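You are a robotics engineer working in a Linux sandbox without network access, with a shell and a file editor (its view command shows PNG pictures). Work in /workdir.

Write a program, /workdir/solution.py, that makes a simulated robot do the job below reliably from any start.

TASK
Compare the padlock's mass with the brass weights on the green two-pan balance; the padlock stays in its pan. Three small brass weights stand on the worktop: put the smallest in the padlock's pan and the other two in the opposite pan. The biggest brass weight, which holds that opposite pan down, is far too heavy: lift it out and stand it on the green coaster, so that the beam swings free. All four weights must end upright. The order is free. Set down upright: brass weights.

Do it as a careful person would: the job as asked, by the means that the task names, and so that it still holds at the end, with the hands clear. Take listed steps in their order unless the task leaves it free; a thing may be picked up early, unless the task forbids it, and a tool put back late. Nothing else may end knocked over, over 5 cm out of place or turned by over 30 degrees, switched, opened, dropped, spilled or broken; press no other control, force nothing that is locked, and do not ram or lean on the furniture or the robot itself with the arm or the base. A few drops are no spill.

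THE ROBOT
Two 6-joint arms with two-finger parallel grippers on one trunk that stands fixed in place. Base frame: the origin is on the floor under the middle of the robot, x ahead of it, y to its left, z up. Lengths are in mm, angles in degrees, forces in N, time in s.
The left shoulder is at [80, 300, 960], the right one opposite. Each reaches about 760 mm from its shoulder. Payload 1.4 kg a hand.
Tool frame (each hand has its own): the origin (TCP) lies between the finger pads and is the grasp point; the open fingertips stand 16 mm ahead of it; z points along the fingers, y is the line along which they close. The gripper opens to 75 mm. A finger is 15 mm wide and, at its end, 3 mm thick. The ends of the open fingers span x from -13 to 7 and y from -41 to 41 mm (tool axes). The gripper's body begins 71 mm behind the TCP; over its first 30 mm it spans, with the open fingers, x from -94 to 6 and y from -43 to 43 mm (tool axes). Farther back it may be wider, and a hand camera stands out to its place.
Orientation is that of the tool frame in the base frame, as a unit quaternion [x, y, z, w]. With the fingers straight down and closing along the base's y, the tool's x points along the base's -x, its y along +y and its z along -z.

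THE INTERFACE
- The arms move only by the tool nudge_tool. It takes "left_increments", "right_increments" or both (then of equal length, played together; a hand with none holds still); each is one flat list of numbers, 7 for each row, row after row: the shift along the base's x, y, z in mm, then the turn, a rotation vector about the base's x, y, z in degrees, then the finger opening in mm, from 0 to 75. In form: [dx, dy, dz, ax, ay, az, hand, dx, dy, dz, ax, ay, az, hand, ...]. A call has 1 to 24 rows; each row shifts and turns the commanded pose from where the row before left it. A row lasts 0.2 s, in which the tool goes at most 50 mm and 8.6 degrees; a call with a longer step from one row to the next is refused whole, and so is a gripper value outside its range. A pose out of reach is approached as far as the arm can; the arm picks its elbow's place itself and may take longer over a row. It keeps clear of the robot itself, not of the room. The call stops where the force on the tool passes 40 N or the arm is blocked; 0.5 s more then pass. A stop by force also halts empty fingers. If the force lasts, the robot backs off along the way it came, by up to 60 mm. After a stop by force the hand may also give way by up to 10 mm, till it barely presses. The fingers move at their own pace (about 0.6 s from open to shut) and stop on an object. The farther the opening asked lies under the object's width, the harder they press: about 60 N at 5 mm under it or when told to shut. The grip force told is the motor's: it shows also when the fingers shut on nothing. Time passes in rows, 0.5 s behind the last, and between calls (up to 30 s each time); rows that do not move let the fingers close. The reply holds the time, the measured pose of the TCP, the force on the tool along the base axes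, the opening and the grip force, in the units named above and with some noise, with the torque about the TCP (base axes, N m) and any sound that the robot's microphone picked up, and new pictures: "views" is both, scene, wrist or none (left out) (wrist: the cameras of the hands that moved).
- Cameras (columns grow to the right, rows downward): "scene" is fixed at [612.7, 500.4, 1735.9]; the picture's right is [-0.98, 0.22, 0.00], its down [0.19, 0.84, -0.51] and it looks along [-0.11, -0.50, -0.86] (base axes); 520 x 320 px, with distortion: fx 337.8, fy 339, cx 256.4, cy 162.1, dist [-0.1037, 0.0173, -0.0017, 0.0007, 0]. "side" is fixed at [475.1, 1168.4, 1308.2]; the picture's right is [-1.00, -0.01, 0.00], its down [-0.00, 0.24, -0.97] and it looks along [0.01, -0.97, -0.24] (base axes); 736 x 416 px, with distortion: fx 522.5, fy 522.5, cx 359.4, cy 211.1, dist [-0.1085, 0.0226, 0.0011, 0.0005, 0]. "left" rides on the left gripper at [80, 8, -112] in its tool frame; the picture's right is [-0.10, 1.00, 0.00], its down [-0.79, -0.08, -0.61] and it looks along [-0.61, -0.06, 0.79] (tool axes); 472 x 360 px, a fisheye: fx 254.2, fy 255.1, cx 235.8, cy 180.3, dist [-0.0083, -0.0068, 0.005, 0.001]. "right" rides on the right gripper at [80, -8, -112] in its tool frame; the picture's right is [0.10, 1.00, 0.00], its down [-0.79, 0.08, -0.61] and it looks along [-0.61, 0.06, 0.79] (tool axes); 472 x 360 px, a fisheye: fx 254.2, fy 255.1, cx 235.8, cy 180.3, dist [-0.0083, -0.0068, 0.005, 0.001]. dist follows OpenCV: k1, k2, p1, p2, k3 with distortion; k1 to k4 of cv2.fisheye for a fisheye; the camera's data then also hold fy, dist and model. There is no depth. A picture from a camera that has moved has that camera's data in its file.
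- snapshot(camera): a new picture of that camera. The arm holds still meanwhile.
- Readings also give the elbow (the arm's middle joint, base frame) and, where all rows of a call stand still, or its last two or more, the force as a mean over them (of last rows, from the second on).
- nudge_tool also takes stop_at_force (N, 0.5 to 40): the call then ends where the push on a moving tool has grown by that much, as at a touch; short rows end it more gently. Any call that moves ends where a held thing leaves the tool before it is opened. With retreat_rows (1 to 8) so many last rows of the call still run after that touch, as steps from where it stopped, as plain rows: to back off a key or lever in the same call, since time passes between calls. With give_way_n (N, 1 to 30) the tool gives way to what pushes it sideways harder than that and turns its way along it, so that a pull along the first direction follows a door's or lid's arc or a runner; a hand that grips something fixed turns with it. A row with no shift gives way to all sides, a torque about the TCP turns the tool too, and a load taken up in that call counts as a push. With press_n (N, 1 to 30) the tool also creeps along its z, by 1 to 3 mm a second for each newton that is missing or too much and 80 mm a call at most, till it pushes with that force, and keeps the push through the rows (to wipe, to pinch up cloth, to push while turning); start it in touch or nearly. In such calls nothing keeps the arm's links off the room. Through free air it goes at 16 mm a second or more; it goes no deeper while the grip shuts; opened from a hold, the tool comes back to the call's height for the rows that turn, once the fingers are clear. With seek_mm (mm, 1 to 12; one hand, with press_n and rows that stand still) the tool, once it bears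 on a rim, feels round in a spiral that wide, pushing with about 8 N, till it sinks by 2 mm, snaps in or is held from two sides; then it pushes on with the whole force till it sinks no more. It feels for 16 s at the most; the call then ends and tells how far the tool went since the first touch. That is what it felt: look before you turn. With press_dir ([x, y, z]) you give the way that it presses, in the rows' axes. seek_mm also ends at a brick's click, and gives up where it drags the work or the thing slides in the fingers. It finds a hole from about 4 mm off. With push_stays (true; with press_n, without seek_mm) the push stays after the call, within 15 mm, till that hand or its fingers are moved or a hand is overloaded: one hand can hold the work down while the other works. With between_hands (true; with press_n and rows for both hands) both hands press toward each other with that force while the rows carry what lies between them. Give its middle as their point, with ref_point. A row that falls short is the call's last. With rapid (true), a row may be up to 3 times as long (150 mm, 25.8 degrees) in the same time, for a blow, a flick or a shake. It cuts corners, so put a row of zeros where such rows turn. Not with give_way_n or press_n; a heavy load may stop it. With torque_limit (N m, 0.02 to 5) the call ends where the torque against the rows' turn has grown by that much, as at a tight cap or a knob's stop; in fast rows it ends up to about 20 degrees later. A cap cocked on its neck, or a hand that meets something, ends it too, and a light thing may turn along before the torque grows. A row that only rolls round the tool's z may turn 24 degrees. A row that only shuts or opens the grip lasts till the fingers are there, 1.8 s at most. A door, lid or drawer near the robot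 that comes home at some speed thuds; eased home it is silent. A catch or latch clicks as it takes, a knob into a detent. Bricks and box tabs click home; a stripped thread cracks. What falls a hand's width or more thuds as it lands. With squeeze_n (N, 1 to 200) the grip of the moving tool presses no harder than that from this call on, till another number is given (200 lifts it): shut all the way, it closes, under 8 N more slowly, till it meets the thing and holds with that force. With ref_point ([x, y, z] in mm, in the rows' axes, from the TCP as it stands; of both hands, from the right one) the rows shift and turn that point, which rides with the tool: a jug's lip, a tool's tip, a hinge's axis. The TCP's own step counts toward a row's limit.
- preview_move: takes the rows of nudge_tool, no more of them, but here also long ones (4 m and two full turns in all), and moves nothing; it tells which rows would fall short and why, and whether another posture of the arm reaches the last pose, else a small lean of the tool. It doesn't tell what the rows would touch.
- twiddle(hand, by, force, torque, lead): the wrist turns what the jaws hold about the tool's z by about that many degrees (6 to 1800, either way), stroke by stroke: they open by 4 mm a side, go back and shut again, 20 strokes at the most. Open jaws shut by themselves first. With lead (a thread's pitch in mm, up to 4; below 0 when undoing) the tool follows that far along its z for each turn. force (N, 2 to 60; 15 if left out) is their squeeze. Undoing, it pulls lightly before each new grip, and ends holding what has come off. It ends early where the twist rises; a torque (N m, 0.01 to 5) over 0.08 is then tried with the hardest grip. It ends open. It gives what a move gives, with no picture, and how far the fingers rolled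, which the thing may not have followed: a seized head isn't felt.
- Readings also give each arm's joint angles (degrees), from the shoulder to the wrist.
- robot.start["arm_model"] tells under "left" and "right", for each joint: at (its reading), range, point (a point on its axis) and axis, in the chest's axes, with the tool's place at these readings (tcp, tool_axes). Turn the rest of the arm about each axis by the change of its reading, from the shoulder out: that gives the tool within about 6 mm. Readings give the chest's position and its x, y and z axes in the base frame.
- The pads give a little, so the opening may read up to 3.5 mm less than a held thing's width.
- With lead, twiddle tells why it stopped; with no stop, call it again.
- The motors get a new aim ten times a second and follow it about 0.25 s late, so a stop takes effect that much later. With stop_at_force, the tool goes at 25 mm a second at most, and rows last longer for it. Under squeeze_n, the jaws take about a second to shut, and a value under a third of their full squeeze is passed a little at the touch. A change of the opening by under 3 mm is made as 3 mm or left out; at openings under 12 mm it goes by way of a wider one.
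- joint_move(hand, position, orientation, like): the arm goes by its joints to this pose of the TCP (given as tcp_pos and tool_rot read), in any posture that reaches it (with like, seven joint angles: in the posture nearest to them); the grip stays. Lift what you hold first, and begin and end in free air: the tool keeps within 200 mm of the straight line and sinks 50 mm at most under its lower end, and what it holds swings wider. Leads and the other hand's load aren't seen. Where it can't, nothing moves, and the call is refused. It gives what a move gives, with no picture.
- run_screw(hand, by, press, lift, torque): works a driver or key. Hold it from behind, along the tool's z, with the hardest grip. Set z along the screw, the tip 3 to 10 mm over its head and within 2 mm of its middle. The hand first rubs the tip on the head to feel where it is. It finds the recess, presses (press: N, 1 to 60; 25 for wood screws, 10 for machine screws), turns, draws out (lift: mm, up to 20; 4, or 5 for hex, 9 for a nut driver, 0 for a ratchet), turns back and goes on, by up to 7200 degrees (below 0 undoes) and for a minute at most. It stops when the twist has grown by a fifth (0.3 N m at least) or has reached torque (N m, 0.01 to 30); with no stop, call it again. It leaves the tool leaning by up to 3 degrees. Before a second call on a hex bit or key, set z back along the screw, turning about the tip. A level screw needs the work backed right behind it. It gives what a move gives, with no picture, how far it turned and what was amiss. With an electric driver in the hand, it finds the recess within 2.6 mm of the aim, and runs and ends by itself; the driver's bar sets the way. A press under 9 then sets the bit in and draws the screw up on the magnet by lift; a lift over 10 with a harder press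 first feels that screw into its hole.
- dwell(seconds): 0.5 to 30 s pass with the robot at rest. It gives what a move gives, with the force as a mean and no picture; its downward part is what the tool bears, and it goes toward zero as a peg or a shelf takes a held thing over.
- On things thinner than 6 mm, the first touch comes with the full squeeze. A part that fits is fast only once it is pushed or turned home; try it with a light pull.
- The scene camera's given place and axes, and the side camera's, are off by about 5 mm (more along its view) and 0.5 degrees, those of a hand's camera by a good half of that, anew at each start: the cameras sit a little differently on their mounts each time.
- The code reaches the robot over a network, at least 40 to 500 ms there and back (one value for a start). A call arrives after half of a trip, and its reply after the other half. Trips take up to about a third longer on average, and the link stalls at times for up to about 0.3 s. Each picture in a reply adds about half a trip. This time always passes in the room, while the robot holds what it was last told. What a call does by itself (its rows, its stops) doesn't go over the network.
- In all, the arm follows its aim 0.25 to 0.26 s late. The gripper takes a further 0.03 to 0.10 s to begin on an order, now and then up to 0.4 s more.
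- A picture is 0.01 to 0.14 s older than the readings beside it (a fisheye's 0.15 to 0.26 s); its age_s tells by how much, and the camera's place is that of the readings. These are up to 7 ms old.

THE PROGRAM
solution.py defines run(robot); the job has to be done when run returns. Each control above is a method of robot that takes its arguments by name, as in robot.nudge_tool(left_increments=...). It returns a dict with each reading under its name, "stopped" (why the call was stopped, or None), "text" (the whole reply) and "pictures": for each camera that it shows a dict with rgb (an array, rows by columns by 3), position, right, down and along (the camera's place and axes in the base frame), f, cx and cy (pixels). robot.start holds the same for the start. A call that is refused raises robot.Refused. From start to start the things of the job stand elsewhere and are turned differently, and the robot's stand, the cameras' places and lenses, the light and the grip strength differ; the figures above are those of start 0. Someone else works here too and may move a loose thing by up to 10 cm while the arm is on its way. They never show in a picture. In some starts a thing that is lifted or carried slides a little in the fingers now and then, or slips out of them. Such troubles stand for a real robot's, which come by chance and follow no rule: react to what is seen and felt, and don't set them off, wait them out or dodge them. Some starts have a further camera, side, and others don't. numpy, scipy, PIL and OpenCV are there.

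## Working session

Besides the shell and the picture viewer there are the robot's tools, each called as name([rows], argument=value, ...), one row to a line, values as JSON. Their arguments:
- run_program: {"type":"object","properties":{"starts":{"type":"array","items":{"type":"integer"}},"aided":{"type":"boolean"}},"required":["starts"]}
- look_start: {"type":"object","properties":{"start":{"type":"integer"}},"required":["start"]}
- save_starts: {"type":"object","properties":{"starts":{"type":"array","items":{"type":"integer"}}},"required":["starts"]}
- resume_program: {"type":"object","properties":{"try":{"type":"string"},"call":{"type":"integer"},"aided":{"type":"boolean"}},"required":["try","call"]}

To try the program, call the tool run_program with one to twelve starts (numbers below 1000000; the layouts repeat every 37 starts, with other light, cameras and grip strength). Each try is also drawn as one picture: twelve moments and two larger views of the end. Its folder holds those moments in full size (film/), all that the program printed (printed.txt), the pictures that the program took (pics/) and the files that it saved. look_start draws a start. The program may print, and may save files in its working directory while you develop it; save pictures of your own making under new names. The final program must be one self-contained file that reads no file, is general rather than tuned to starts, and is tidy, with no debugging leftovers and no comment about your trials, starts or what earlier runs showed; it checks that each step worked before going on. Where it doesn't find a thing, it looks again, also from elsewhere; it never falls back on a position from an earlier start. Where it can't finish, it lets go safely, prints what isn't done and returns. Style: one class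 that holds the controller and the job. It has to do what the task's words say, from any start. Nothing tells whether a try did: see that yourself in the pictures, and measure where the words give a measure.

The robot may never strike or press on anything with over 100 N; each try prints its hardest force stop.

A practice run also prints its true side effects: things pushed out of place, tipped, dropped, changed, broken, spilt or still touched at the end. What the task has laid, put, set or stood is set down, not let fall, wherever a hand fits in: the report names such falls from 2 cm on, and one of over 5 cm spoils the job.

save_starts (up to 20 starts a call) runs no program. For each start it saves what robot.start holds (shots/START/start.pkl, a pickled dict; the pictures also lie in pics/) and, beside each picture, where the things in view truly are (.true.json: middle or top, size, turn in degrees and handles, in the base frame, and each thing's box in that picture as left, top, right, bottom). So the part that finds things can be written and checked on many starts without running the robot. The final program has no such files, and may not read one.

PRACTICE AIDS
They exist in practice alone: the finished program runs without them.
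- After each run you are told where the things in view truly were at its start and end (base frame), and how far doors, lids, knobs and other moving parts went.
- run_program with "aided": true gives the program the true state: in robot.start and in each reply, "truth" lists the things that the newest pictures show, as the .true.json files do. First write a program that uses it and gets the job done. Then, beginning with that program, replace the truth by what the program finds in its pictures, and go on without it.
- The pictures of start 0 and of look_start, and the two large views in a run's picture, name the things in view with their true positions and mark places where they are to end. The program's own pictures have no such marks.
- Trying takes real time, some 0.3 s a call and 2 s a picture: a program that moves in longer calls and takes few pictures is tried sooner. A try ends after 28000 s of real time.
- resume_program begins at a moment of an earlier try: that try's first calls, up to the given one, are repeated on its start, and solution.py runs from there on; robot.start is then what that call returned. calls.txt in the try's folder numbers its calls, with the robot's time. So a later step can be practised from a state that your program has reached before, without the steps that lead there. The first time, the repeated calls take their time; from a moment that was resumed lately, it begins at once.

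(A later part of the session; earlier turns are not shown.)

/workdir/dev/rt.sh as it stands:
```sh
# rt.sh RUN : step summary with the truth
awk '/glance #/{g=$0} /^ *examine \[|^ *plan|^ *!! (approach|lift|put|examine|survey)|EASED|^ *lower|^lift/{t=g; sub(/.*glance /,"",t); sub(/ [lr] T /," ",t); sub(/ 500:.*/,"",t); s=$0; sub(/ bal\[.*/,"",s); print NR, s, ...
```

```bash
cd /workdir && sh dev/rt.sh 042_start422 | head -60; grep -n "" runs/042_start422/log.txt | sed -n 50,150p | cut -c1-200
```

```text
32 plan 500 right t68 az5 sl0.5 m10.1 worktop | #12 20:577,115,900,0 100:543,-177,900,0 50:592,21,900,0
53 lift right 500 | #21 20:577,115,900,0 100:543,-177,900,0 50:592,21,900,0
76 lower [530. -51.3 927.7] | #29 20:577,115,900,0 100:543,-177,900,0 50:592,21,900,0
89 plan 500 left t40 az-36 sl0.5 m11.8 coaster | #39 20:577,115,900,0 100:543,-177,900,0 50:592,21,900,0
112 lift left 500 | #49 20:577,115,900,0 100:543,-177,900,0 50:592,21,900,0
117 !! lift ('the 500 g weight slipped out') | #49 20:577,115,900,0 100:543,-177,900,0 50:592,21,900,0
143 examine [0.5, 0.54] [538.2 -44.1] lean0 b0 | #62 20:577,115,900,0 100:543,-177,900,0 50:592,21,900,0
144 plan 500 left t40 az-36 sl0.5 m11.8 coaster | #62 20:577,115,900,0 100:543,-177,900,0 50:592,21,900,0
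167 lift left 500 | #72 20:577,115,900,0 100:543,-177,900,0 50:592,21,900,0
172 !! lift ('the 500 g weight slipped out') | #72 20:577,115,900,0 100:543,-177,900,0 50:592,21,900,0
198 examine [0.44, 0.54] [536.3 -43.4] lean0 b0 | #85 20:577,115,900,0 100:543,-177,900,0 50:592,21,900,0
199 plan 500 left t40 az-36 sl0.5 m11.8 coaster | #85 20:577,115,900,0 100:543,-177,900,0 50:592,21,900,0
222 lift left 500 | #95 20:577,115,900,0 100:543,-177,900,0 50:592,21,900,0
245 lower [579.2 291.3 931.7] | #104 20:577,115,900,0 100:543,-177,900,0 50:592,21,900,0
258 plan 20 left t56 az-19 sl0.5 m11.8 left pan | #114 20:577,115,900,0 100:543,-177,900,0 50:592,21,900,0
292 lift left 20 | #131 20:577,115,900,0 100:543,-177,900,0 50:592,21,900,0
320 lower [655.6 114.5 995.8] | #141 20:636,113,1017,0 100:543,-177,900,0 50:592,21,900,0
333 plan 100 right t56 az15 sl0.5 m11.8 right pan | #151 20:657,107,980,0 100:543,-177,900,0 50:592,21,900,0
356 lift right 100 | #161 20:657,107,980,0 100:543,-177,900,0 50:592,21,900,0
386 lower [696.2 -117.9 1031.6] | #170 20:657,107,980,0 100:672,-122,1048,3 50:592,21,900,0
399 plan 50 right t52 az31 sl0.5 m11.8 right pan | #183 20:657,107,980,0 100:692,-122,1012,0 50:592,21,900,0
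422 lift right 50 | #193 20:657,107,980,0 100:692,-122,1012,0 50:592,21,900,0
449 lower [663.5 -101.9 1031.4] | #202 20:657,107,980,0 100:692,-122,1012,0 50:634,-110,1048,4
50:  #20 41s glide r 5 [709.1 -98.2 1001.8] w 67.0 f [-8. -3. -2.] 
51: glance #21 r T 20:577,115,900,0 100:543,-177,900,0 50:592,21,900,0 500:700,-99,980,0
52: track None [] 500 [715.7 -97.2] shz-3.7
53:lift right 500
54: #22 43s set_fingers r 2 [709.6 -98. 1002.3] w 44.2 f [-1. -0. 2.] 
55: move [709.6 -98. 1044.3]
56:  #23 48s glide r 21 [710.9 -98.8 1046.1] w 43.4 f [-9. -4. -8.] 
57: #24 53s glide r 20 [551.2 -144.4 1077.4] w 43.2 f [5. 1. -2.] 
58:put right worktop
59: glance #25 r T 20:577,115,900,0 100:543,-177,900,0 50:592,21,900,0 500:539,-146,1053,1
60: look #25 r True 0.53/6 sh[6.7 0.9 -3.6] sk[-1.7 1.5 0.2] sw-15.6
61: measure_hold [0.53] [17.9 -0.2 14.6] up64.4
62: choose_setting t64 az28 sl0.5 m10.7 [532. -50.]
63: move [522.7 -54.7 1002.5]
64:  #26 57s glide r 11 [521.9 -55.4 1006.7] w 43.0 f [-0. -0. -3.] 
65: glance #27 r T 20:577,115,900,0 100:543,-177,900,0 50:592,21,900,0 500:513,-60,977,3
66: look #27 r True 0.5/1 sh[6.7 -1.6 -3.4] sk[-1.7 1.7 0.6] sw-15.6
67: measure_hold [0.69] [23.2 0.3 15.1] up62.1
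68: scan_worktop [0.94, 0.2, 0.79, 0.67] 500:hand[715.7 -97.2] 20:worktop[585.9 119. ] 100:worktop[553.5 -174.4] 50:worktop[600.7 24.1] c[583.8 293.1]
69: choose_setting t62 az28 sl0.5 m10.5 [532. -50.]
70: move [527.8 -52.5 965.7]
71:  #28 60s glide r 7 [527.7 -52.3 965.6] w 43.0 f [0. -0. -2.] 
72: glance #29 r T 20:577,115,900,0 100:543,-177,900,0 50:592,21,900,0 500:518,-55,937,1
73: measure_hold [0.69] [23.3 0.2 15. ] up62.2
74: move [530. -51.3 938.7]
75:  #30 63s glide r 7 [529.5 -51.5 939.1] w 43.0 f [-0. 0. -1.] 
76: lower [530. -51.3 927.7]
77:  #31 65s glide r 6 [530.4 -50.2 929.3] w 43.0 f [1. -0. -2.] 
78:  #32 67s glide r 8 [529.5 -50.6 926.1] w 43.0 f [-0. -0. 2.] 
79:  #33 68s lower r 3 [529.4 -50.4 925.9] w 43.0 f [-1. -0. 4.] 
80:  #34 69s lower r 3 [529.7 -50.7 925.8] w 43.0 f [-2. -1. 5.] 
81: #35 71s set_fingers r 2 [529.5 -50.5 926.4] w 59.0 f [-0. -0. 0.] 
82: move [529.5 -50.5 936.4]
83:  #36 73s glide r 5 [529.3 -51.1 926.3] w 59.0 f [0. -0. -3.] 
84:  #37 74s glide r 4 [530. -50.5 933.3] w 59.0 f [0. 1. -3.] 
85: move [513.3 -59.4 971.3]
86:  #38 77s glide r 8 [512.8 -59.6 970.9] w 59.0 f [1. 1. -2.] 
87: glance #39 r T 20:577,115,900,0 100:543,-177,900,0 50:592,21,900,0 500:520,-52,900,0
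88: track True [0.48] 500 [532.6 -49. ] shz-1.5
89:plan 500 left t40 az-36 sl0.5 m11.8 coaster bal[693.  4.7  0. -15.6]
90:approach left 500
91: move [370. -350. 1050.]
92:  #40 82s glide r 19 [371. -349.9 1053. ] w 59.0 f [-2. 0. -2.] 
93: #41 84s set_fingers l 2 [369.1 350.7 1049.4] w 67.0 f [2. -1. 1.] 
94: move [502.2 -26.5 1007.1]
95:  #42 89s glide l 23 [503.  -25.8 1007.6] w 67.0 f [-5. 4. -2.] 
96: glance #43 l T 20:577,115,900,0 100:543,-177,900,0 50:592,21,900,0 500:520,-52,900,0
97: look #43 l True 0.54/1 sh[3.8 -3.5 11.7] sk[-0.9 -3.7 -2.9] sw-15.6
98: scan_worktop [0.14, 0.77, 0.77, 1.0, 0.95] 500:worktop[530.8 -48.9] 20:worktop[587.3 120.4] 100:worktop[553.8 -174.6] 50:worktop[602.3 25.4] c[583.8 293.1]
99: track True [0.77] 500 [531.9 -49.8] shz12.9
100: move [518.4 -39.8 965.1]
101:  #44 92s glide l 7 [516.4 -39.2 964.4] w 67.0 f [-0. 0. 2.] 
102: glance #45 l T 20:577,115,900,0 100:543,-177,900,0 50:592,21,900,0 500:520,-52,900,0
103: track True [0.7] 500 [534. -48.3] shz12.6
104: move [530.1 -45.4 941.1]
105:  #46 94s glide l 5 [529.7 -45. 940. ] w 67.0 f [-6. 3. -2.] 
106: glance #47 l T 20:577,115,900,0 100:543,-177,900,0 50:592,21,900,0 500:520,-52,900,0
107: track True [0.6] 500 [533.9 -48.8] shz11.6
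108: move [534.8 -49.5 929.1]
109:  #48 97s glide l 5 [534.7 -50.2 928.9] w 67.0 f [-6. 4. -2.] 
110: glance #49 l T 20:577,115,900,0 100:543,-177,900,0 50:592,21,900,0 500:520,-52,900,0
111: track True [0.6] 500 [533.3 -49.7] shz11.1
112:lift left 500
113: #50 99s set_fingers l 2 [535.5 -51.2 928.8] w 43.2 f [-9. 7. -0.] 
114: move [535.5 -51.2 938.8]
115:  #51 102s glide l 11 [534.3 -49.7 934.8] w 43.2 f [-5. 4. -7.] 
116: #52 104s glide l 8 [546.3 -58. 999.5] w 0.0 f [-1. 1. 0.] stopped in row 6 (left hand): the held thing left the tool; the commanded pose is now the measured one 
117: !! lift RuntimeError('the 500 g weight slipped out')
118:move [518.2 -37.2 1069.5]
119: !! move RuntimeError("a pose is out of the left arm's reach")
120:survey 500
121: move [480. 160. 1110.]
122:  #53 108s glide l 15 [480.5 158.8 1112.9] w 0.0 f [3. -1. 2.] 
123: glance #54 l T 20:577,115,900,0 100:543,-177,900,0 50:592,21,900,0 500:523,-53,900,0
124: look #54 l True 0.65/6 sh[-0.9 -2.1 18.2] sk[-1. -3.9 -2.8] sw-15.7
125: move [465. 180. 1070.]
126:  #55 111s glide l 8 [464.3 181.4 1069.3] w 0.0 f [-0. 1. 0.] 
127: glance #56 l T 20:577,115,900,0 100:543,-177,900,0 50:592,21,900,0 500:523,-53,900,0
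128: look #56 l True 0.6/1 sh[2. -1.8 13. ] sk[-0.8 -4.3 -2.9] sw-15.7
129: scan_worktop [1.0, 0.99, 0.99, 0.93] 500:worktop[533. -50.1] 20:worktop[586.9 119.8] 100:worktop[554. -174.2] 50:worktop[602.2 25.2] c[583.8 293.1]
130: scan_worktop [1.0, 1.0, 0.99, 1.0, 0.95] 500:worktop[532.4 -48.9] 20:worktop[586.4 120.7] 100:worktop[553.5 -172.8] 50:worktop[602. 26.] c[578.9 290.7]
131:examine 500
132: move [370. 350. 1050.]
133:  #57 115s glide l 12 [369.9 349.7 1051.5] w 0.0 f [2. 0. 2.] 
134: #58 117s set_fingers r 2 [371.6 -349.9 1054.2] w 74.9 f [-0. 0. -0.] 
135: move [517. -57.1 980. ]
136:  #59 121s glide r 19 [515.3 -58.5 980. ] w 74.9 f [-3. -3. -2.] 
137: glance #60 r T 20:577,115,900,0 100:543,-177,900,0 50:592,21,900,0 500:523,-53,900,0
138: look #60 r True 0.5/1 sh[7.9 -0.8 -0.6] sk[-1.5 1.8 0.3] sw-15.7
139: move [517.  -57.1 1010. ]
140:  #61 126s glide r 17 [517.3 -55.9 1010.8] w 74.9 f [-6. -1. -2.] 
141: glance #62 r T 20:577,115,900,0 100:543,-177,900,0 50:592,21,900,0 500:523,-53,900,0
142: look #62 r True 0.54/1 sh[5.9 -1.6 1.9] sk[-1.8 0.5 0.8] sw-15.7
143:examine [0.5, 0.54] [538.2 -44.1] lean0 b0
144:plan 500 left t40 az-36 sl0.5 m11.8 coaster bal[693.  4.7  0. -15.7]
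145:approach left 500
146: move [370. -350. 1050.]
147:  #63 132s glide r 19 [369.2 -349.4 1050.6] w 74.9 f [2. 1. -0.] 
148: #64 133s set_fingers l 2 [369.8 350. 1051.5] w 67.2 f [3. -1. 2.] 
149: move [507.5 -21.9 1007.1]
150:  #65 138s glide l 22 [507.7 -20.8 1006.2] w 67.2 f [-5. 4. -2.] 
```

```bash
cd /workdir && sed -n 1,470p src.py
```

```text
"""Compare the padlock with the brass weights on the two-pan balance.

Lengths are in mm.  Things are found by fitting their outlines to the edges in a picture.
The hands are not quite where they are read, so each hand picture is first registered on
the balance, which corrects that hand's pose; all poses below are corrected ones.
"""
from itertools import product
from types import SimpleNamespace as Record

import cv2
import numpy as np
from scipy.spatial import ConvexHull, KDTree
from scipy.spatial.transform import Rotation

UP = np.array([0., 0., 1.])
WORKTOP, FRONT_EDGE = 900., 485.
DIAMETERS = {500: 45., 20: 15.4, 100: 26.3, 50: 20.9}  # by grams, in the order of the work
PAN_RADIUS, PAN_FLOOR, PAN_DEPTH = 68.6, 45., 12.2
PAN_ARM, PAN_LEVEL, PAN_TRAVEL = 99., 996., 16.  # reach of the beam, mid height, half swing
COASTER_RADIUS, COASTER_HEIGHT = 55., 5.
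PANS = {"left pan": 1, "right pan": -1}
JOINTS = [0, 1, 3, 4, 5, 6]
PLAY = np.radians([.15, .55, .35, .28, .22, .25])  # by how much a joint trails its aim
FINE_PLAY = np.radians([.1, .55, .3, .2, .15, 0])
STIFFNESS = np.array([80, 80, 80, 10, 10, 10]) * 1e3  # of the joints, in N mm a radian
RAMP = (80., 38., 14., 0.)  # heights of the stops on the way down to a grip
LOOKOUTS = [[(480, 160, 1110, 50, -15), (465, 180, 1070, 30, -10)],  # x, y, z, tilt, azimuth (left hand)
            [(520, 60, 1120, 50, -5), (470, 40, 1050, 30, -20)],
            [(540, 300, 1110, 50, -35), (500, 330, 1040, 35, -15)]]
RESTS = [(0, 0), (180, 0), *product((90, 126), range(0, 360, 10))]  # a weight's lean and its knob's bearing
ASIDES = (0, -12, 12, -25, 25, -40, 40, -48, 48, -57, 57, -70, 70)  # azimuths from the line to the shoulder
TILT_RANGE = (16, 84)  # of the fingers, at the front of the worktop
LOAD_LANE, FREE_LANE = (550, 550), (0, 517)  # ranges of x in which a hand passes in front of the balance
GRIP_GAP, RELEASE_GAP = 22., 14.  # by how much the fingers open beyond a weight
FINGER = [(15.7, 2, -6.5), (-4, 6.1, -20.3), (-35, 18.5, -42), (-71, 25, -80)]  # z, thickness, x of its back
FINGER_BOUNDS = [(15.7, 2, -9), (-4, 6.1, -29), (-31, 17, -56), (-44, 21, -87), (-71, 25, -96)]
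DETOUR = 7.  # the cost of handing a weight over by way of the worktop, in mm of room
FIXED = np.zeros(6)


def unit(v):
    return v / (np.linalg.norm(v, axis=-1, keepdims=True) + 1e-12)


def turn(vector):
    return cv2.Rodrigues(np.asarray(vector, float))[0]


def turn_vector(matrix):
    return Rotation.from_matrix(matrix).as_rotvec()


def heading(degrees):
    return turn(np.radians(degrees) * UP)[:, 0]


def tool_axes(tilt, azimuth):
    """Fingers raised by tilt from straight down, pointing along azimuth, closing level."""
    return turn(np.radians(azimuth) * UP) @ turn([0, -np.radians(tilt), 0]) @ np.diag([-1., 1, -1])


def lathe(*rings, count=48):
    """Points on level circles round the z axis, each given by its radius and height."""
    a = np.linspace(0, 2 * np.pi, count, endpoint=False)
    return np.vstack([np.c_[r * np.cos(a), r * np.sin(a), np.full(count, z)] for r, z in rings])


def grid(*axes):
    return np.array(list(product(*axes)), float)


def ball(radius):
    angles = np.linspace(-np.pi / 2, np.pi / 2, 7)
    return lathe(*zip(radius * np.cos(angles), radius * np.sin(angles)), count=12)


def rounded_box(half_x, half_y, height, radius):
    corners = grid((radius - half_x, half_x - radius), (radius - half_y, half_y - radius),
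                   (radius, height - radius))
    points = (corners[:, None] + ball(radius)).reshape(-1, 3)
    return points[ConvexHull(points).vertices]


def moved(pieces, position, axes=np.eye(3)):
    """A solid is a list of convex pieces, each given by its corners."""
    return [piece @ axes.T + position for piece in pieces]


def weight_solid(d):
    return [lathe((d / 2, 0), (d / 2, .76 * d)),
            lathe((.168 * d, .7 * d), (.168 * d, .93 * d)),
            lathe((.168 * d, .915 * d), (.298 * d, 1.025 * d), (.225 * d, 1.155 * d))]


def finger_solid(width, profile=FINGER):
    """Both fingers in the tool frame, from the tips backward."""
    cuts = [np.array([(5.5, 0, z), (5.5, thick, z), (back, 0, z), (back, max(2, thick / 2.5), z)])
            for z, thick, back in profile]
    return [(np.vstack(pair) + [0, width / 2, 0]) * [1, side, 1]
            for pair in zip(cuts, cuts[1:]) for side in (-1, 1)]


HAND_BODY = lathe((50, -71), (50, -170), count=16) * [1, .92, 1] + [-44, 0, 0]
PAN_RIM = lathe((PAN_RADIUS, PAN_DEPTH), count=90)
PAN = np.vstack([PAN_RIM, lathe((48.5, -3.6), count=90)])
BALANCE_BASE = rounded_box(43.7, 140, 26.7, 6)
PADLOCK = [rounded_box(20, 17, 15, 2) + [0, -14, 0],
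           lathe((15, 4.5), (15, 10.5), count=24) * [1, 1.1, 1] + [0, 14.5, 0]]


class Weighing:
    """The controller and the job.  A step that fails raises RuntimeError and is tried anew."""

    def __init__(self, robot):
        self.robot = robot
        self.reading = robot.start
        self.balance = self.coaster = self.padlock = None
        self.anchored = False
        self.weights = [Record(grams=grams, size=size, on=None, place=None, lean=0, bearing=0, goal=None,
                               aloft=grams == 500, fell=False, turns=0, tried=[])
                        for grams, size in DIAMETERS.items()]
        self.hands = [self.new_hand(name, side) for name, side in (("left", 1), ("right", -1))]

    # ------------------------------------------------------------------ pictures

    def new_hand(self, name, side):
        """Set up a hand; the sight of its own fingertips tells where its camera sits."""
        hand = Record(name=name, side=side, shift=np.zeros(3), skew=np.eye(3), lag=np.zeros(6),
                      burden=0., opening=75., held=None, hold=None, way_out=None,
                      parked=False, registered=False, surveyed=False)
        picture = self.reading["pictures"][name]
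        tcp, axes = self.pose(hand)
        hand.command = tcp
        camera = self.new_view(picture)
        hand.eye, hand.eye_axes = (camera.origin - tcp) @ axes, axes.T @ camera.axes
        tips = moved(finger_solid(self.reading[name + "_width"])[:4], tcp, axes)
        dark = np.clip((95 - cv2.GaussianBlur(camera.rgb.max(2), (0, 0), .6)) / 25, 0, 1)
        depths = np.outer(range(-12, 13, 3), unit(tcp - camera.origin))
        shifts = (self.across(camera, tcp, 9, .75)[:, None] + depths).reshape(-1, 3)
        start = self.search(camera, [tips], dark, shifts)
        found = self.fit(camera, lambda x: [moved(tips, start + x)], FIXED, [4, 4, 4], dark, loose=0)
        if found.good > .3:
            hand.eye = hand.eye - (start + found.x) @ axes
        return hand

    def new_view(self, picture, hand=None):
        """A white-balanced picture with its colour maps and its camera's pose."""
        rgb = picture["rgb"].astype(np.float32)
        greys = cv2.GaussianBlur(rgb, (0, 0), 1.5).reshape(-1, 3)
        greys = greys[(greys[:, 1] > np.percentile(greys[:, 1], 45)) & (greys.max(1) < 245)]
        rgb = rgb / np.median(greys / greys[:, 1:2], axis=0) * (130 / np.median(greys[:, 1]))
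        r, g, b = cv2.GaussianBlur(rgb, (0, 0), .6).transpose(2, 0, 1)
        hue = (g - b) / np.maximum(r - b, 1)
        brass = (np.clip(((r - b) / (r + b + 25) - .15) / .2, 0, 1)
                 * np.clip((hue - .2) / .15, 0, 1) * np.clip((1.3 - hue) / .2, 0, 1))
        green = np.clip(((g - r) / (g + r + 20) - .02) / .04, 0, 1) * (g > .95 * b)
        u, _, vt = np.linalg.svd(np.array([picture["right"], picture["down"], picture["along"]]).T)
        view = Record(rgb=rgb, brass=brass, green=green, free=np.ones_like(brass), hand=hand,
                      focal=np.array([picture["f"], picture.get("fy", picture["f"])]),
                      centre=np.array([picture["cx"], picture["cy"]]),
                      dist=np.array(picture.get("dist", np.zeros(5)), float),
                      fisheye=picture.get("model") == "fisheye",
                      origin=np.array(picture["position"], float), axes=u @ vt,
                      eye=np.zeros(3), eye_axes=np.eye(3))
        if hand:
            view.origin, view.axes = self.pose(hand)
            view.eye, view.eye_axes = hand.eye, hand.eye_axes
            own = finger_solid(self.reading[hand.name + "_width"]) + [HAND_BODY] + self.load(hand)
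            view.free = 1 - self.cover(view, moved(own, view.origin, view.axes))
        return view

    @staticmethod
    def viewpoint(view):
        return view.origin + view.axes @ view.eye

    @staticmethod
    def project(view, points, error=FIXED):
        """Pixels of points, with the camera's carrier shifted and turned by error."""
        local = (points - view.origin - error[:3]) @ view.axes @ turn(error[3:])
        q, k = (local - view.eye) @ view.eye_axes, view.dist
        if view.fisheye:
            angle = np.minimum(np.arctan2(np.linalg.norm(q[..., :2], axis=-1), q[..., 2]), 1.6)
            radius = angle * np.polyval([*k[::-1], 1], angle ** 2)
            return unit(q[..., :2]) * radius[..., None] * view.focal + view.centre
        xy = q[..., :2] / q[..., 2:]
        r2 = (xy ** 2).sum(-1, keepdims=True)
        xy = xy * (np.polyval([k[4], k[1], k[0], 1], r2) + 2 * xy @ k[[3, 2], None]) + r2 * k[[3, 2]]
        return xy * view.focal + view.centre

    @staticmethod
    def rays(view, pixels):
        lens = cv2.fisheye if view.fisheye else cv2
        flat = (np.array(pixels, float).reshape(-1, 1, 2) - view.centre) / view.focal
        flat = lens.undistortPoints(flat, np.eye(3), view.dist)[:, 0]
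        return unit(np.c_[flat, np.ones(len(flat))]) @ (view.axes @ view.eye_axes).T

    def on_plane(self, view, pixels, height):
        eye, rays = self.viewpoint(view), self.rays(view, pixels)
        return eye + rays * (height - eye[2]) / np.minimum(rays[:, 2:], -1e-3)

    def across(self, view, point, radius, step):
        """A grid of shifts square to the line of sight to point."""
        sight = unit(point - self.viewpoint(view))
        side = unit(np.cross(sight, (view.axes @ view.eye_axes)[:, 1]))
        steps = np.arange(-radius, radius + step / 2, step)
        return grid(steps, steps) @ [side, np.cross(sight, side)]

    def cover(self, view, solid, margin=2):
        """The part of the picture that a solid takes up."""
        mask = np.zeros_like(view.brass)
        for piece in solid:
            hull = cv2.convexHull(self.project(view, piece).round().astype(np.int32))
            cv2.fillConvexPoly(mask, hull, 1)
        return cv2.dilate(mask, np.ones((2 * margin + 1,) * 2))

    @staticmethod
    def masked(view, mask):
        return Record(**{**vars(view), "free": view.free * mask})

    @staticmethod
    def blobs(mask, least):
        """The pixels of each patch of a mask, largest first."""
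        count, labels, stats, _ = cv2.connectedComponentsWithStats(mask.astype(np.uint8))
        order = sorted(range(1, count), key=lambda k: -stats[k, 4])
        return [np.argwhere(labels == k)[:, ::-1].astype(float) for k in order if stats[k, 4] >= least]

    @staticmethod
    def sample(image, pixels):
        maps = pixels.reshape(len(pixels), -1, 2).astype(np.float32)
        values = cv2.remap(image, maps, None, cv2.INTER_LINEAR, borderValue=0)
        return values.reshape(pixels.shape[:-1] + image.shape[2:])

    def outline(self, view, solids, step=1.5):
        """Marks along the solids' outlines, each as two corners and a share between them."""
        marks, first = [], 0
        for solid in solids:
            corners = np.vstack(solid) - self.viewpoint(view)
            sight = unit(corners.mean(0))
            side = unit(np.cross(sight, (view.axes @ view.eye_axes)[:, 1]))
            flat = corners @ np.c_[side, np.cross(sight, side)] / (corners @ sight)[:, None]
            flat = (flat * view.focal[0]).astype(np.float32)
            bounds = np.cumsum([0] + [len(piece) for piece in solid])
            hulls = [a + cv2.convexHull(flat[a:b], returnPoints=False).ravel()
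                     for a, b in zip(bounds, bounds[1:])]
            for hull in hulls:
                ahead = np.roll(hull, -1)
                lengths = np.linalg.norm(flat[ahead] - flat[hull], axis=1)
                along = np.arange(step / 2, min(lengths.sum(), 3000), step)
                edge = np.minimum(np.searchsorted(np.cumsum(lengths), along), len(hull) - 1)
                share = 1 - (np.cumsum(lengths)[edge] - along) / lengths[edge]
                a, b = hull[edge], ahead[edge]
                spots = flat[a] + (flat[b] - flat[a]) * share[:, None]
                shown = np.ones(len(spots), bool)
                for other in hulls:
                    if other is not hull:
                        normals = unit(flat[np.roll(other, -1)] - flat[other])[:, ::-1] * [1, -1]
                        shown &= (spots @ normals.T - (flat[other] * normals).sum(1)).max(1) > 1
                marks.append(np.c_[a + first, b + first, share][shown])
            first += len(corners)
        return np.vstack(marks)

    def trace(self, view, solids, marks, error=FIXED):
        """Points, pixels and outward picture normals of an outline's marks."""
        corners = np.vstack([piece for solid in solids for piece in solid])
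        a, b = corners[marks[:, 0].astype(int)], corners[marks[:, 1].astype(int)]
        points = a + (b - a) * marks[:, 2:]
        pixels = self.project(view, points, error)
        tangents = unit(self.project(view, points + .1 * unit(b - a), error) - pixels)
        return points, pixels, tangents[:, ::-1] * [1, -1]

    def edges(self, view, pixels, normals, reach, colour, loose):
        """Offset and trust of the best edge within reach along each normal.

        Edges where colour ends are preferred; loose is the worth of the others.
        """
        steps = np.arange(-reach - 2, reach + 2.01, .25)
        lines = pixels[:, None] + normals[:, None] * steps[:, None]
        aside = .8 * (normals[:, ::-1] * [-1, 1])[:, None]
        rgb = sum(self.sample(view.rgb, lines + k * aside) for k in (-1, 0, 1)) / 3
        rgb = cv2.GaussianBlur(rgb, (9, 1), 2)
        contrast = np.linalg.norm(rgb[:, 5:-11] - rgb[:, 11:-5], axis=2)
        inside = self.sample(colour, lines)
        ending = np.clip(inside[:, 1:-15] - inside[:, 15:-1], loose, 1)
        steps = steps[8:-8]
        peak = np.zeros(contrast.shape, bool)
        peak[:, 1:-1] = (contrast[:, 1:-1] >= contrast[:, :-2]) & (contrast[:, 1:-1] > contrast[:, 2:])
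        score = np.minimum(contrast, 60) ** .5 * ending * peak * np.exp(-.5 * (steps / reach / 1.5) ** 2)
        row, best = np.arange(len(pixels)), np.clip(score.argmax(1), 1, len(steps) - 2)
        a, b, c = (contrast[row, best + k] for k in (-1, 0, 1))
        offset = steps[best] + .25 * np.clip(.5 * (a - c) / np.minimum(a - 2 * b + c, -1e-6), -1, 1)
        trust = np.clip((ending[row, best] - .15) / .4, 0, 1) * np.clip(b / 25, 0, 1) * peak[row, best]
        return offset, trust * self.sample(view.free, lines).min(1)

    def scores(self, view, solids, colour, shifts, loose):
        """How well the solids' outlines are seen at each of these shifts."""
        points, _, normals = self.trace(view, solids, self.outline(view, solids, 2.))
        every = slice(None, None, 1 + len(points) // 250)
        pixels = self.project(view, points[every, None] + shifts)
        inner, outer = pixels - 1.3 * normals[every, None], pixels + 1.3 * normals[every, None]
        contrast = np.linalg.norm(self.sample(view.rgb, inner) - self.sample(view.rgb, outer), axis=2)
        ending = np.clip(self.sample(colour, inner) - self.sample(colour, outer), loose, 1)
        return (np.minimum(contrast / 30, 1) * ending * self.sample(view.free, outer)).mean(0)

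    def search(self, view, solids, colour, shifts, loose=0.):
        """The shift of the solids at which their outlines are best seen."""
        return shifts[self.scores(view, solids, colour, shifts, loose).argmax()]

    def fit(self, view, model, slack, spread, colour, reaches=(5, 3, 2, 1.5), loose=.3):
        """Fit the solids model(x) to the picture's edges.

        slack and spread are the expected sizes of the camera's pose error and of x.
        """
        scale = np.r_[slack, spread].astype(float)
        state = np.zeros(len(scale))
        for reach in reaches:
            x = state * scale
            solids = model(x[6:])
            marks = self.outline(view, solids)
            _, pixels, normals = self.trace(view, solids, marks, x[:6])
            offset, trust = self.edges(view, pixels, normals, reach, colour, loose if reach <= 3 else 0)
            slopes = np.array([((self.trace(view, model(y[6:]), marks, y[:6])[1] - pixels)
                                * normals).sum(1) for y in x + np.diag(scale) / 1e3]).T * 1e3
            change = np.zeros(len(scale))
            for k in range(8):
                worth = trust / (1 + ((offset - slopes @ change) / max(.4, reach * .7 ** k / 2)) ** 2) ** 2
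                change = np.linalg.solve(slopes.T @ (slopes * worth[:, None]) + np.eye(len(scale)),
                                         slopes.T @ (worth * offset) - state)
            state = state + change
        shown = self.sample(view.free, pixels)
        agreed = (trust * (abs(offset - slopes @ change) < .8)).sum()
        return Record(error=(state * scale)[:6], x=(state * scale)[6:], shown=shown.mean(),
                      good=agreed / max(shown.sum(), .4 * len(shown), 1))

    @staticmethod
    def correct(view, error):
        """Take a fitted pose error over into a view and its hand."""
        view.origin, view.axes = view.origin + error[:3], view.axes @ turn(error[3:])
        if view.hand:
            view.hand.shift = view.hand.shift + error[:3]
            view.hand.skew = view.hand.skew @ turn(error[3:])

    # ------------------------------------------------------------------ finding things

    def pan(self, name, balance=None):
        """The middle of a pan's floor.  A balance is x, y, its yaw and the left pan's rise."""
        x, y, yaw, swing = self.balance if balance is None else balance
        return np.array([x, y, PAN_LEVEL]) + PANS[name] * (turn(yaw * UP) @ [0, PAN_ARM, swing])

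    def level(self, support):
        if support in PANS:
            return self.pan(support)[2]
        return WORKTOP + COASTER_HEIGHT * (support == "coaster")

    def foot(self, thing):
        return np.r_[thing.place[:2], self.level(thing.on)]

    @staticmethod
    def lies(weight):
        return weight.lean > 0 and weight.on not in (None, "hand")

    def frame(self, weight):
        """The middle of a weight's base and its axes; one that leans has its knob toward its bearing."""
        axes = turn(np.radians(weight.bearing) * UP) @ turn([0, np.radians(weight.lean), 0])
        lowest = (np.vstack(weight_solid(weight.size)) @ axes[2]).min()
        return self.foot(weight) - .38 * weight.size * axes[:, 2] * [1, 1, 0] - lowest * UP, axes

    def solid(self, weight, **changes):
        weight = Record(**{**vars(weight), **changes})
        return moved(weight_solid(weight.size), *self.frame(weight))

    def balance_solids(self, balance):
        """The base, the pans and, as outlines of their own, the pans' rims."""
        base = moved([BALANCE_BASE], np.r_[balance[:2], WORKTOP], turn(balance[2] * UP))
        return [base] + [[piece + self.pan(name, balance)] for name in PANS for piece in (PAN, PAN_RIM)]

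    def find_balance(self, view):
        """The pans are two large brass patches above the worktop; their widths tell their distances."""
        eye, middles = self.viewpoint(view), []
        for blob in self.blobs(view.brass * view.free > .5, 200):
            rays = self.rays(view, cv2.convexHull(blob.astype(np.float32)))
            spans = np.linalg.norm(rays[:, None] - rays, axis=2)
            a, b = np.unravel_index(spans.argmax(), spans.shape)
            middle = eye + unit(rays[a] + rays[b]) * 2 * PAN_RADIUS / spans.max()
            if abs(middle[2] - PAN_LEVEL) < 130 and middle[0] > FRONT_EDGE:
                middles.append(middle)
        if len(middles) < 2:
            return
        slack, best = [0, 0, 12, .05, .05, .05] if view.hand else [0, 0, 5, .005, .005, .005], .36
        colour = np.maximum(view.brass, view.green)
        for swing in (PAN_TRAVEL, -PAN_TRAVEL):
            ends = np.array(sorted(middles[:2], key=lambda p: -p[1]))
            if view.hand:
                ends = eye + (ends - eye) * 2 * PAN_ARM / np.linalg.norm(ends[0] - ends[1])
            else:
                heights = PAN_LEVEL + PAN_DEPTH + np.array([[swing], [-swing]])
                ends = eye + (ends - eye) * (heights - eye[2]) / (ends[:, 2:] - eye[2])
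            beam = ends[0] - ends[1]
            guess = np.r_[ends.mean(0)[:2], np.arctan2(-beam[0], beam[1]), swing]
            shifts = self.across(view, ends[0], 45, 3)
            shift = self.search(view, self.balance_solids(guess), colour, shifts)
            found = self.fit(view, lambda x: [moved(s, shift) for s in self.balance_solids(guess + x)],
                             slack, [25, 25, .15, 1], colour, (16, 14, 12, 10, 7, 5, 3, 2, 1.5))
            if found.good > best:
                best, self.balance, self.anchored = found.good, guess + found.x, False
                self.balance[:2] = self.balance[:2] + shift[:2] if view.hand else guess[:2]
                if np.cos(self.balance[2]) < 0:  # the pans were taken for each other
                    self.balance[2:] = self.balance[2] % (2 * np.pi) - np.pi, -self.balance[3]

    def register(self, view, swinging):
        """Correct the hand's pose by the balance; if that may have swung, measure the beam too."""
        hand, colour = view.hand, np.maximum(view.brass, view.green)
        stages = [(0, 3, .005), (36, 3, .005), (24, 5, .02)] if hand.registered else [(36, 11, .06)]
        swings = [self.balance[3]] + [-PAN_TRAVEL, -8, 0, 8, PAN_TRAVEL] * swinging
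        best = None
        for radius, *slack in stages:  # how far to search, and the pose error to allow in mm and radians
            shifts = self.across(view, np.r_[self.balance[:2], PAN_LEVEL], radius, 2)
            reaches = (12, 9, 6, 4, 3, 2, 1.5) if radius else (6, 4, 3, 2, 1.5)
            for swing in swings:
                guess = np.r_[self.balance[:3], swing]
                shift = self.search(view, self.balance_solids(guess), colour, shifts)
                found = self.fit(
                    view, lambda x: [moved(s, shift) for s in self.balance_solids(guess + [0, 0, 0, x[0]])],
                    np.repeat(slack, 3), [5 * swinging], colour, reaches)
                if best is None or found.good > best[0] + .02:
                    best = found.good, found.error - np.r_[shift, 0, 0, 0], swing + found.x[0]
            if best[0] > (.42 if radius else .33):
                self.correct(view, best[1])
                self.balance[3] = np.clip(best[2], -PAN_TRAVEL, PAN_TRAVEL)
                hand.registered = True
                return True
        return False

    def glance(self, hand):
        """A picture from a hand at rest."""
        self.send(hand, [np.zeros(6)], views="wrist")
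        return self.new_view(self.reading["pictures"][hand.name], hand)

    def look(self, hand, swinging=False):
        """A picture from a hand that is high enough to see the balance, registered on that."""
        view = self.glance(hand)
        if self.balance is None:
            self.find_balance(view)
        view.registered = self.balance is not None and self.register(view, swinging)
        if view.registered and not self.anchored:  # the first hand to see it is taken to be where it is read
            self.anchored = True
            self.balance[:2] -= hand.shift[:2]
            self.correct(view, np.r_[-hand.shift[:2], 0, 0, 0, 0])
        return view

    def scan_worktop(self, view):
        """Note the weights on the worktop, told apart by their size, and the coaster."""
        pans = [PAN + self.pan(name) for name in PANS]
        others = [piece for weight in self.weights if weight.on in PANS or self.lies(weight)
                  for piece in self.solid(weight, size=weight.size + 6)]
        view = self.masked(view, 1 - self.cover(view, pans + others))
        self.find_coaster(view)
        sightings = {}
        for blob in self.blobs(view.brass * view.free > .5, 15)[:12]:
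            for weight, good, state in self.explain(view, blob):
                if good > sightings.get(weight.grams, [.6])[0]:
                    sightings[weight.grams] = good, weight, state
        for good, weight, state in sightings.values():
            rivals = [other for other in self.weights if other.grams not in sightings
                      and other.on == state["on"] and np.linalg.norm(other.place - state["place"]) < 14]
            if weight.on in (None, "worktop", "coaster") and (good > .8 or not rivals):
                for other in rivals:
                    other.on = None
                vars(weight).update(state)

    def explain(self, view, blob):
```

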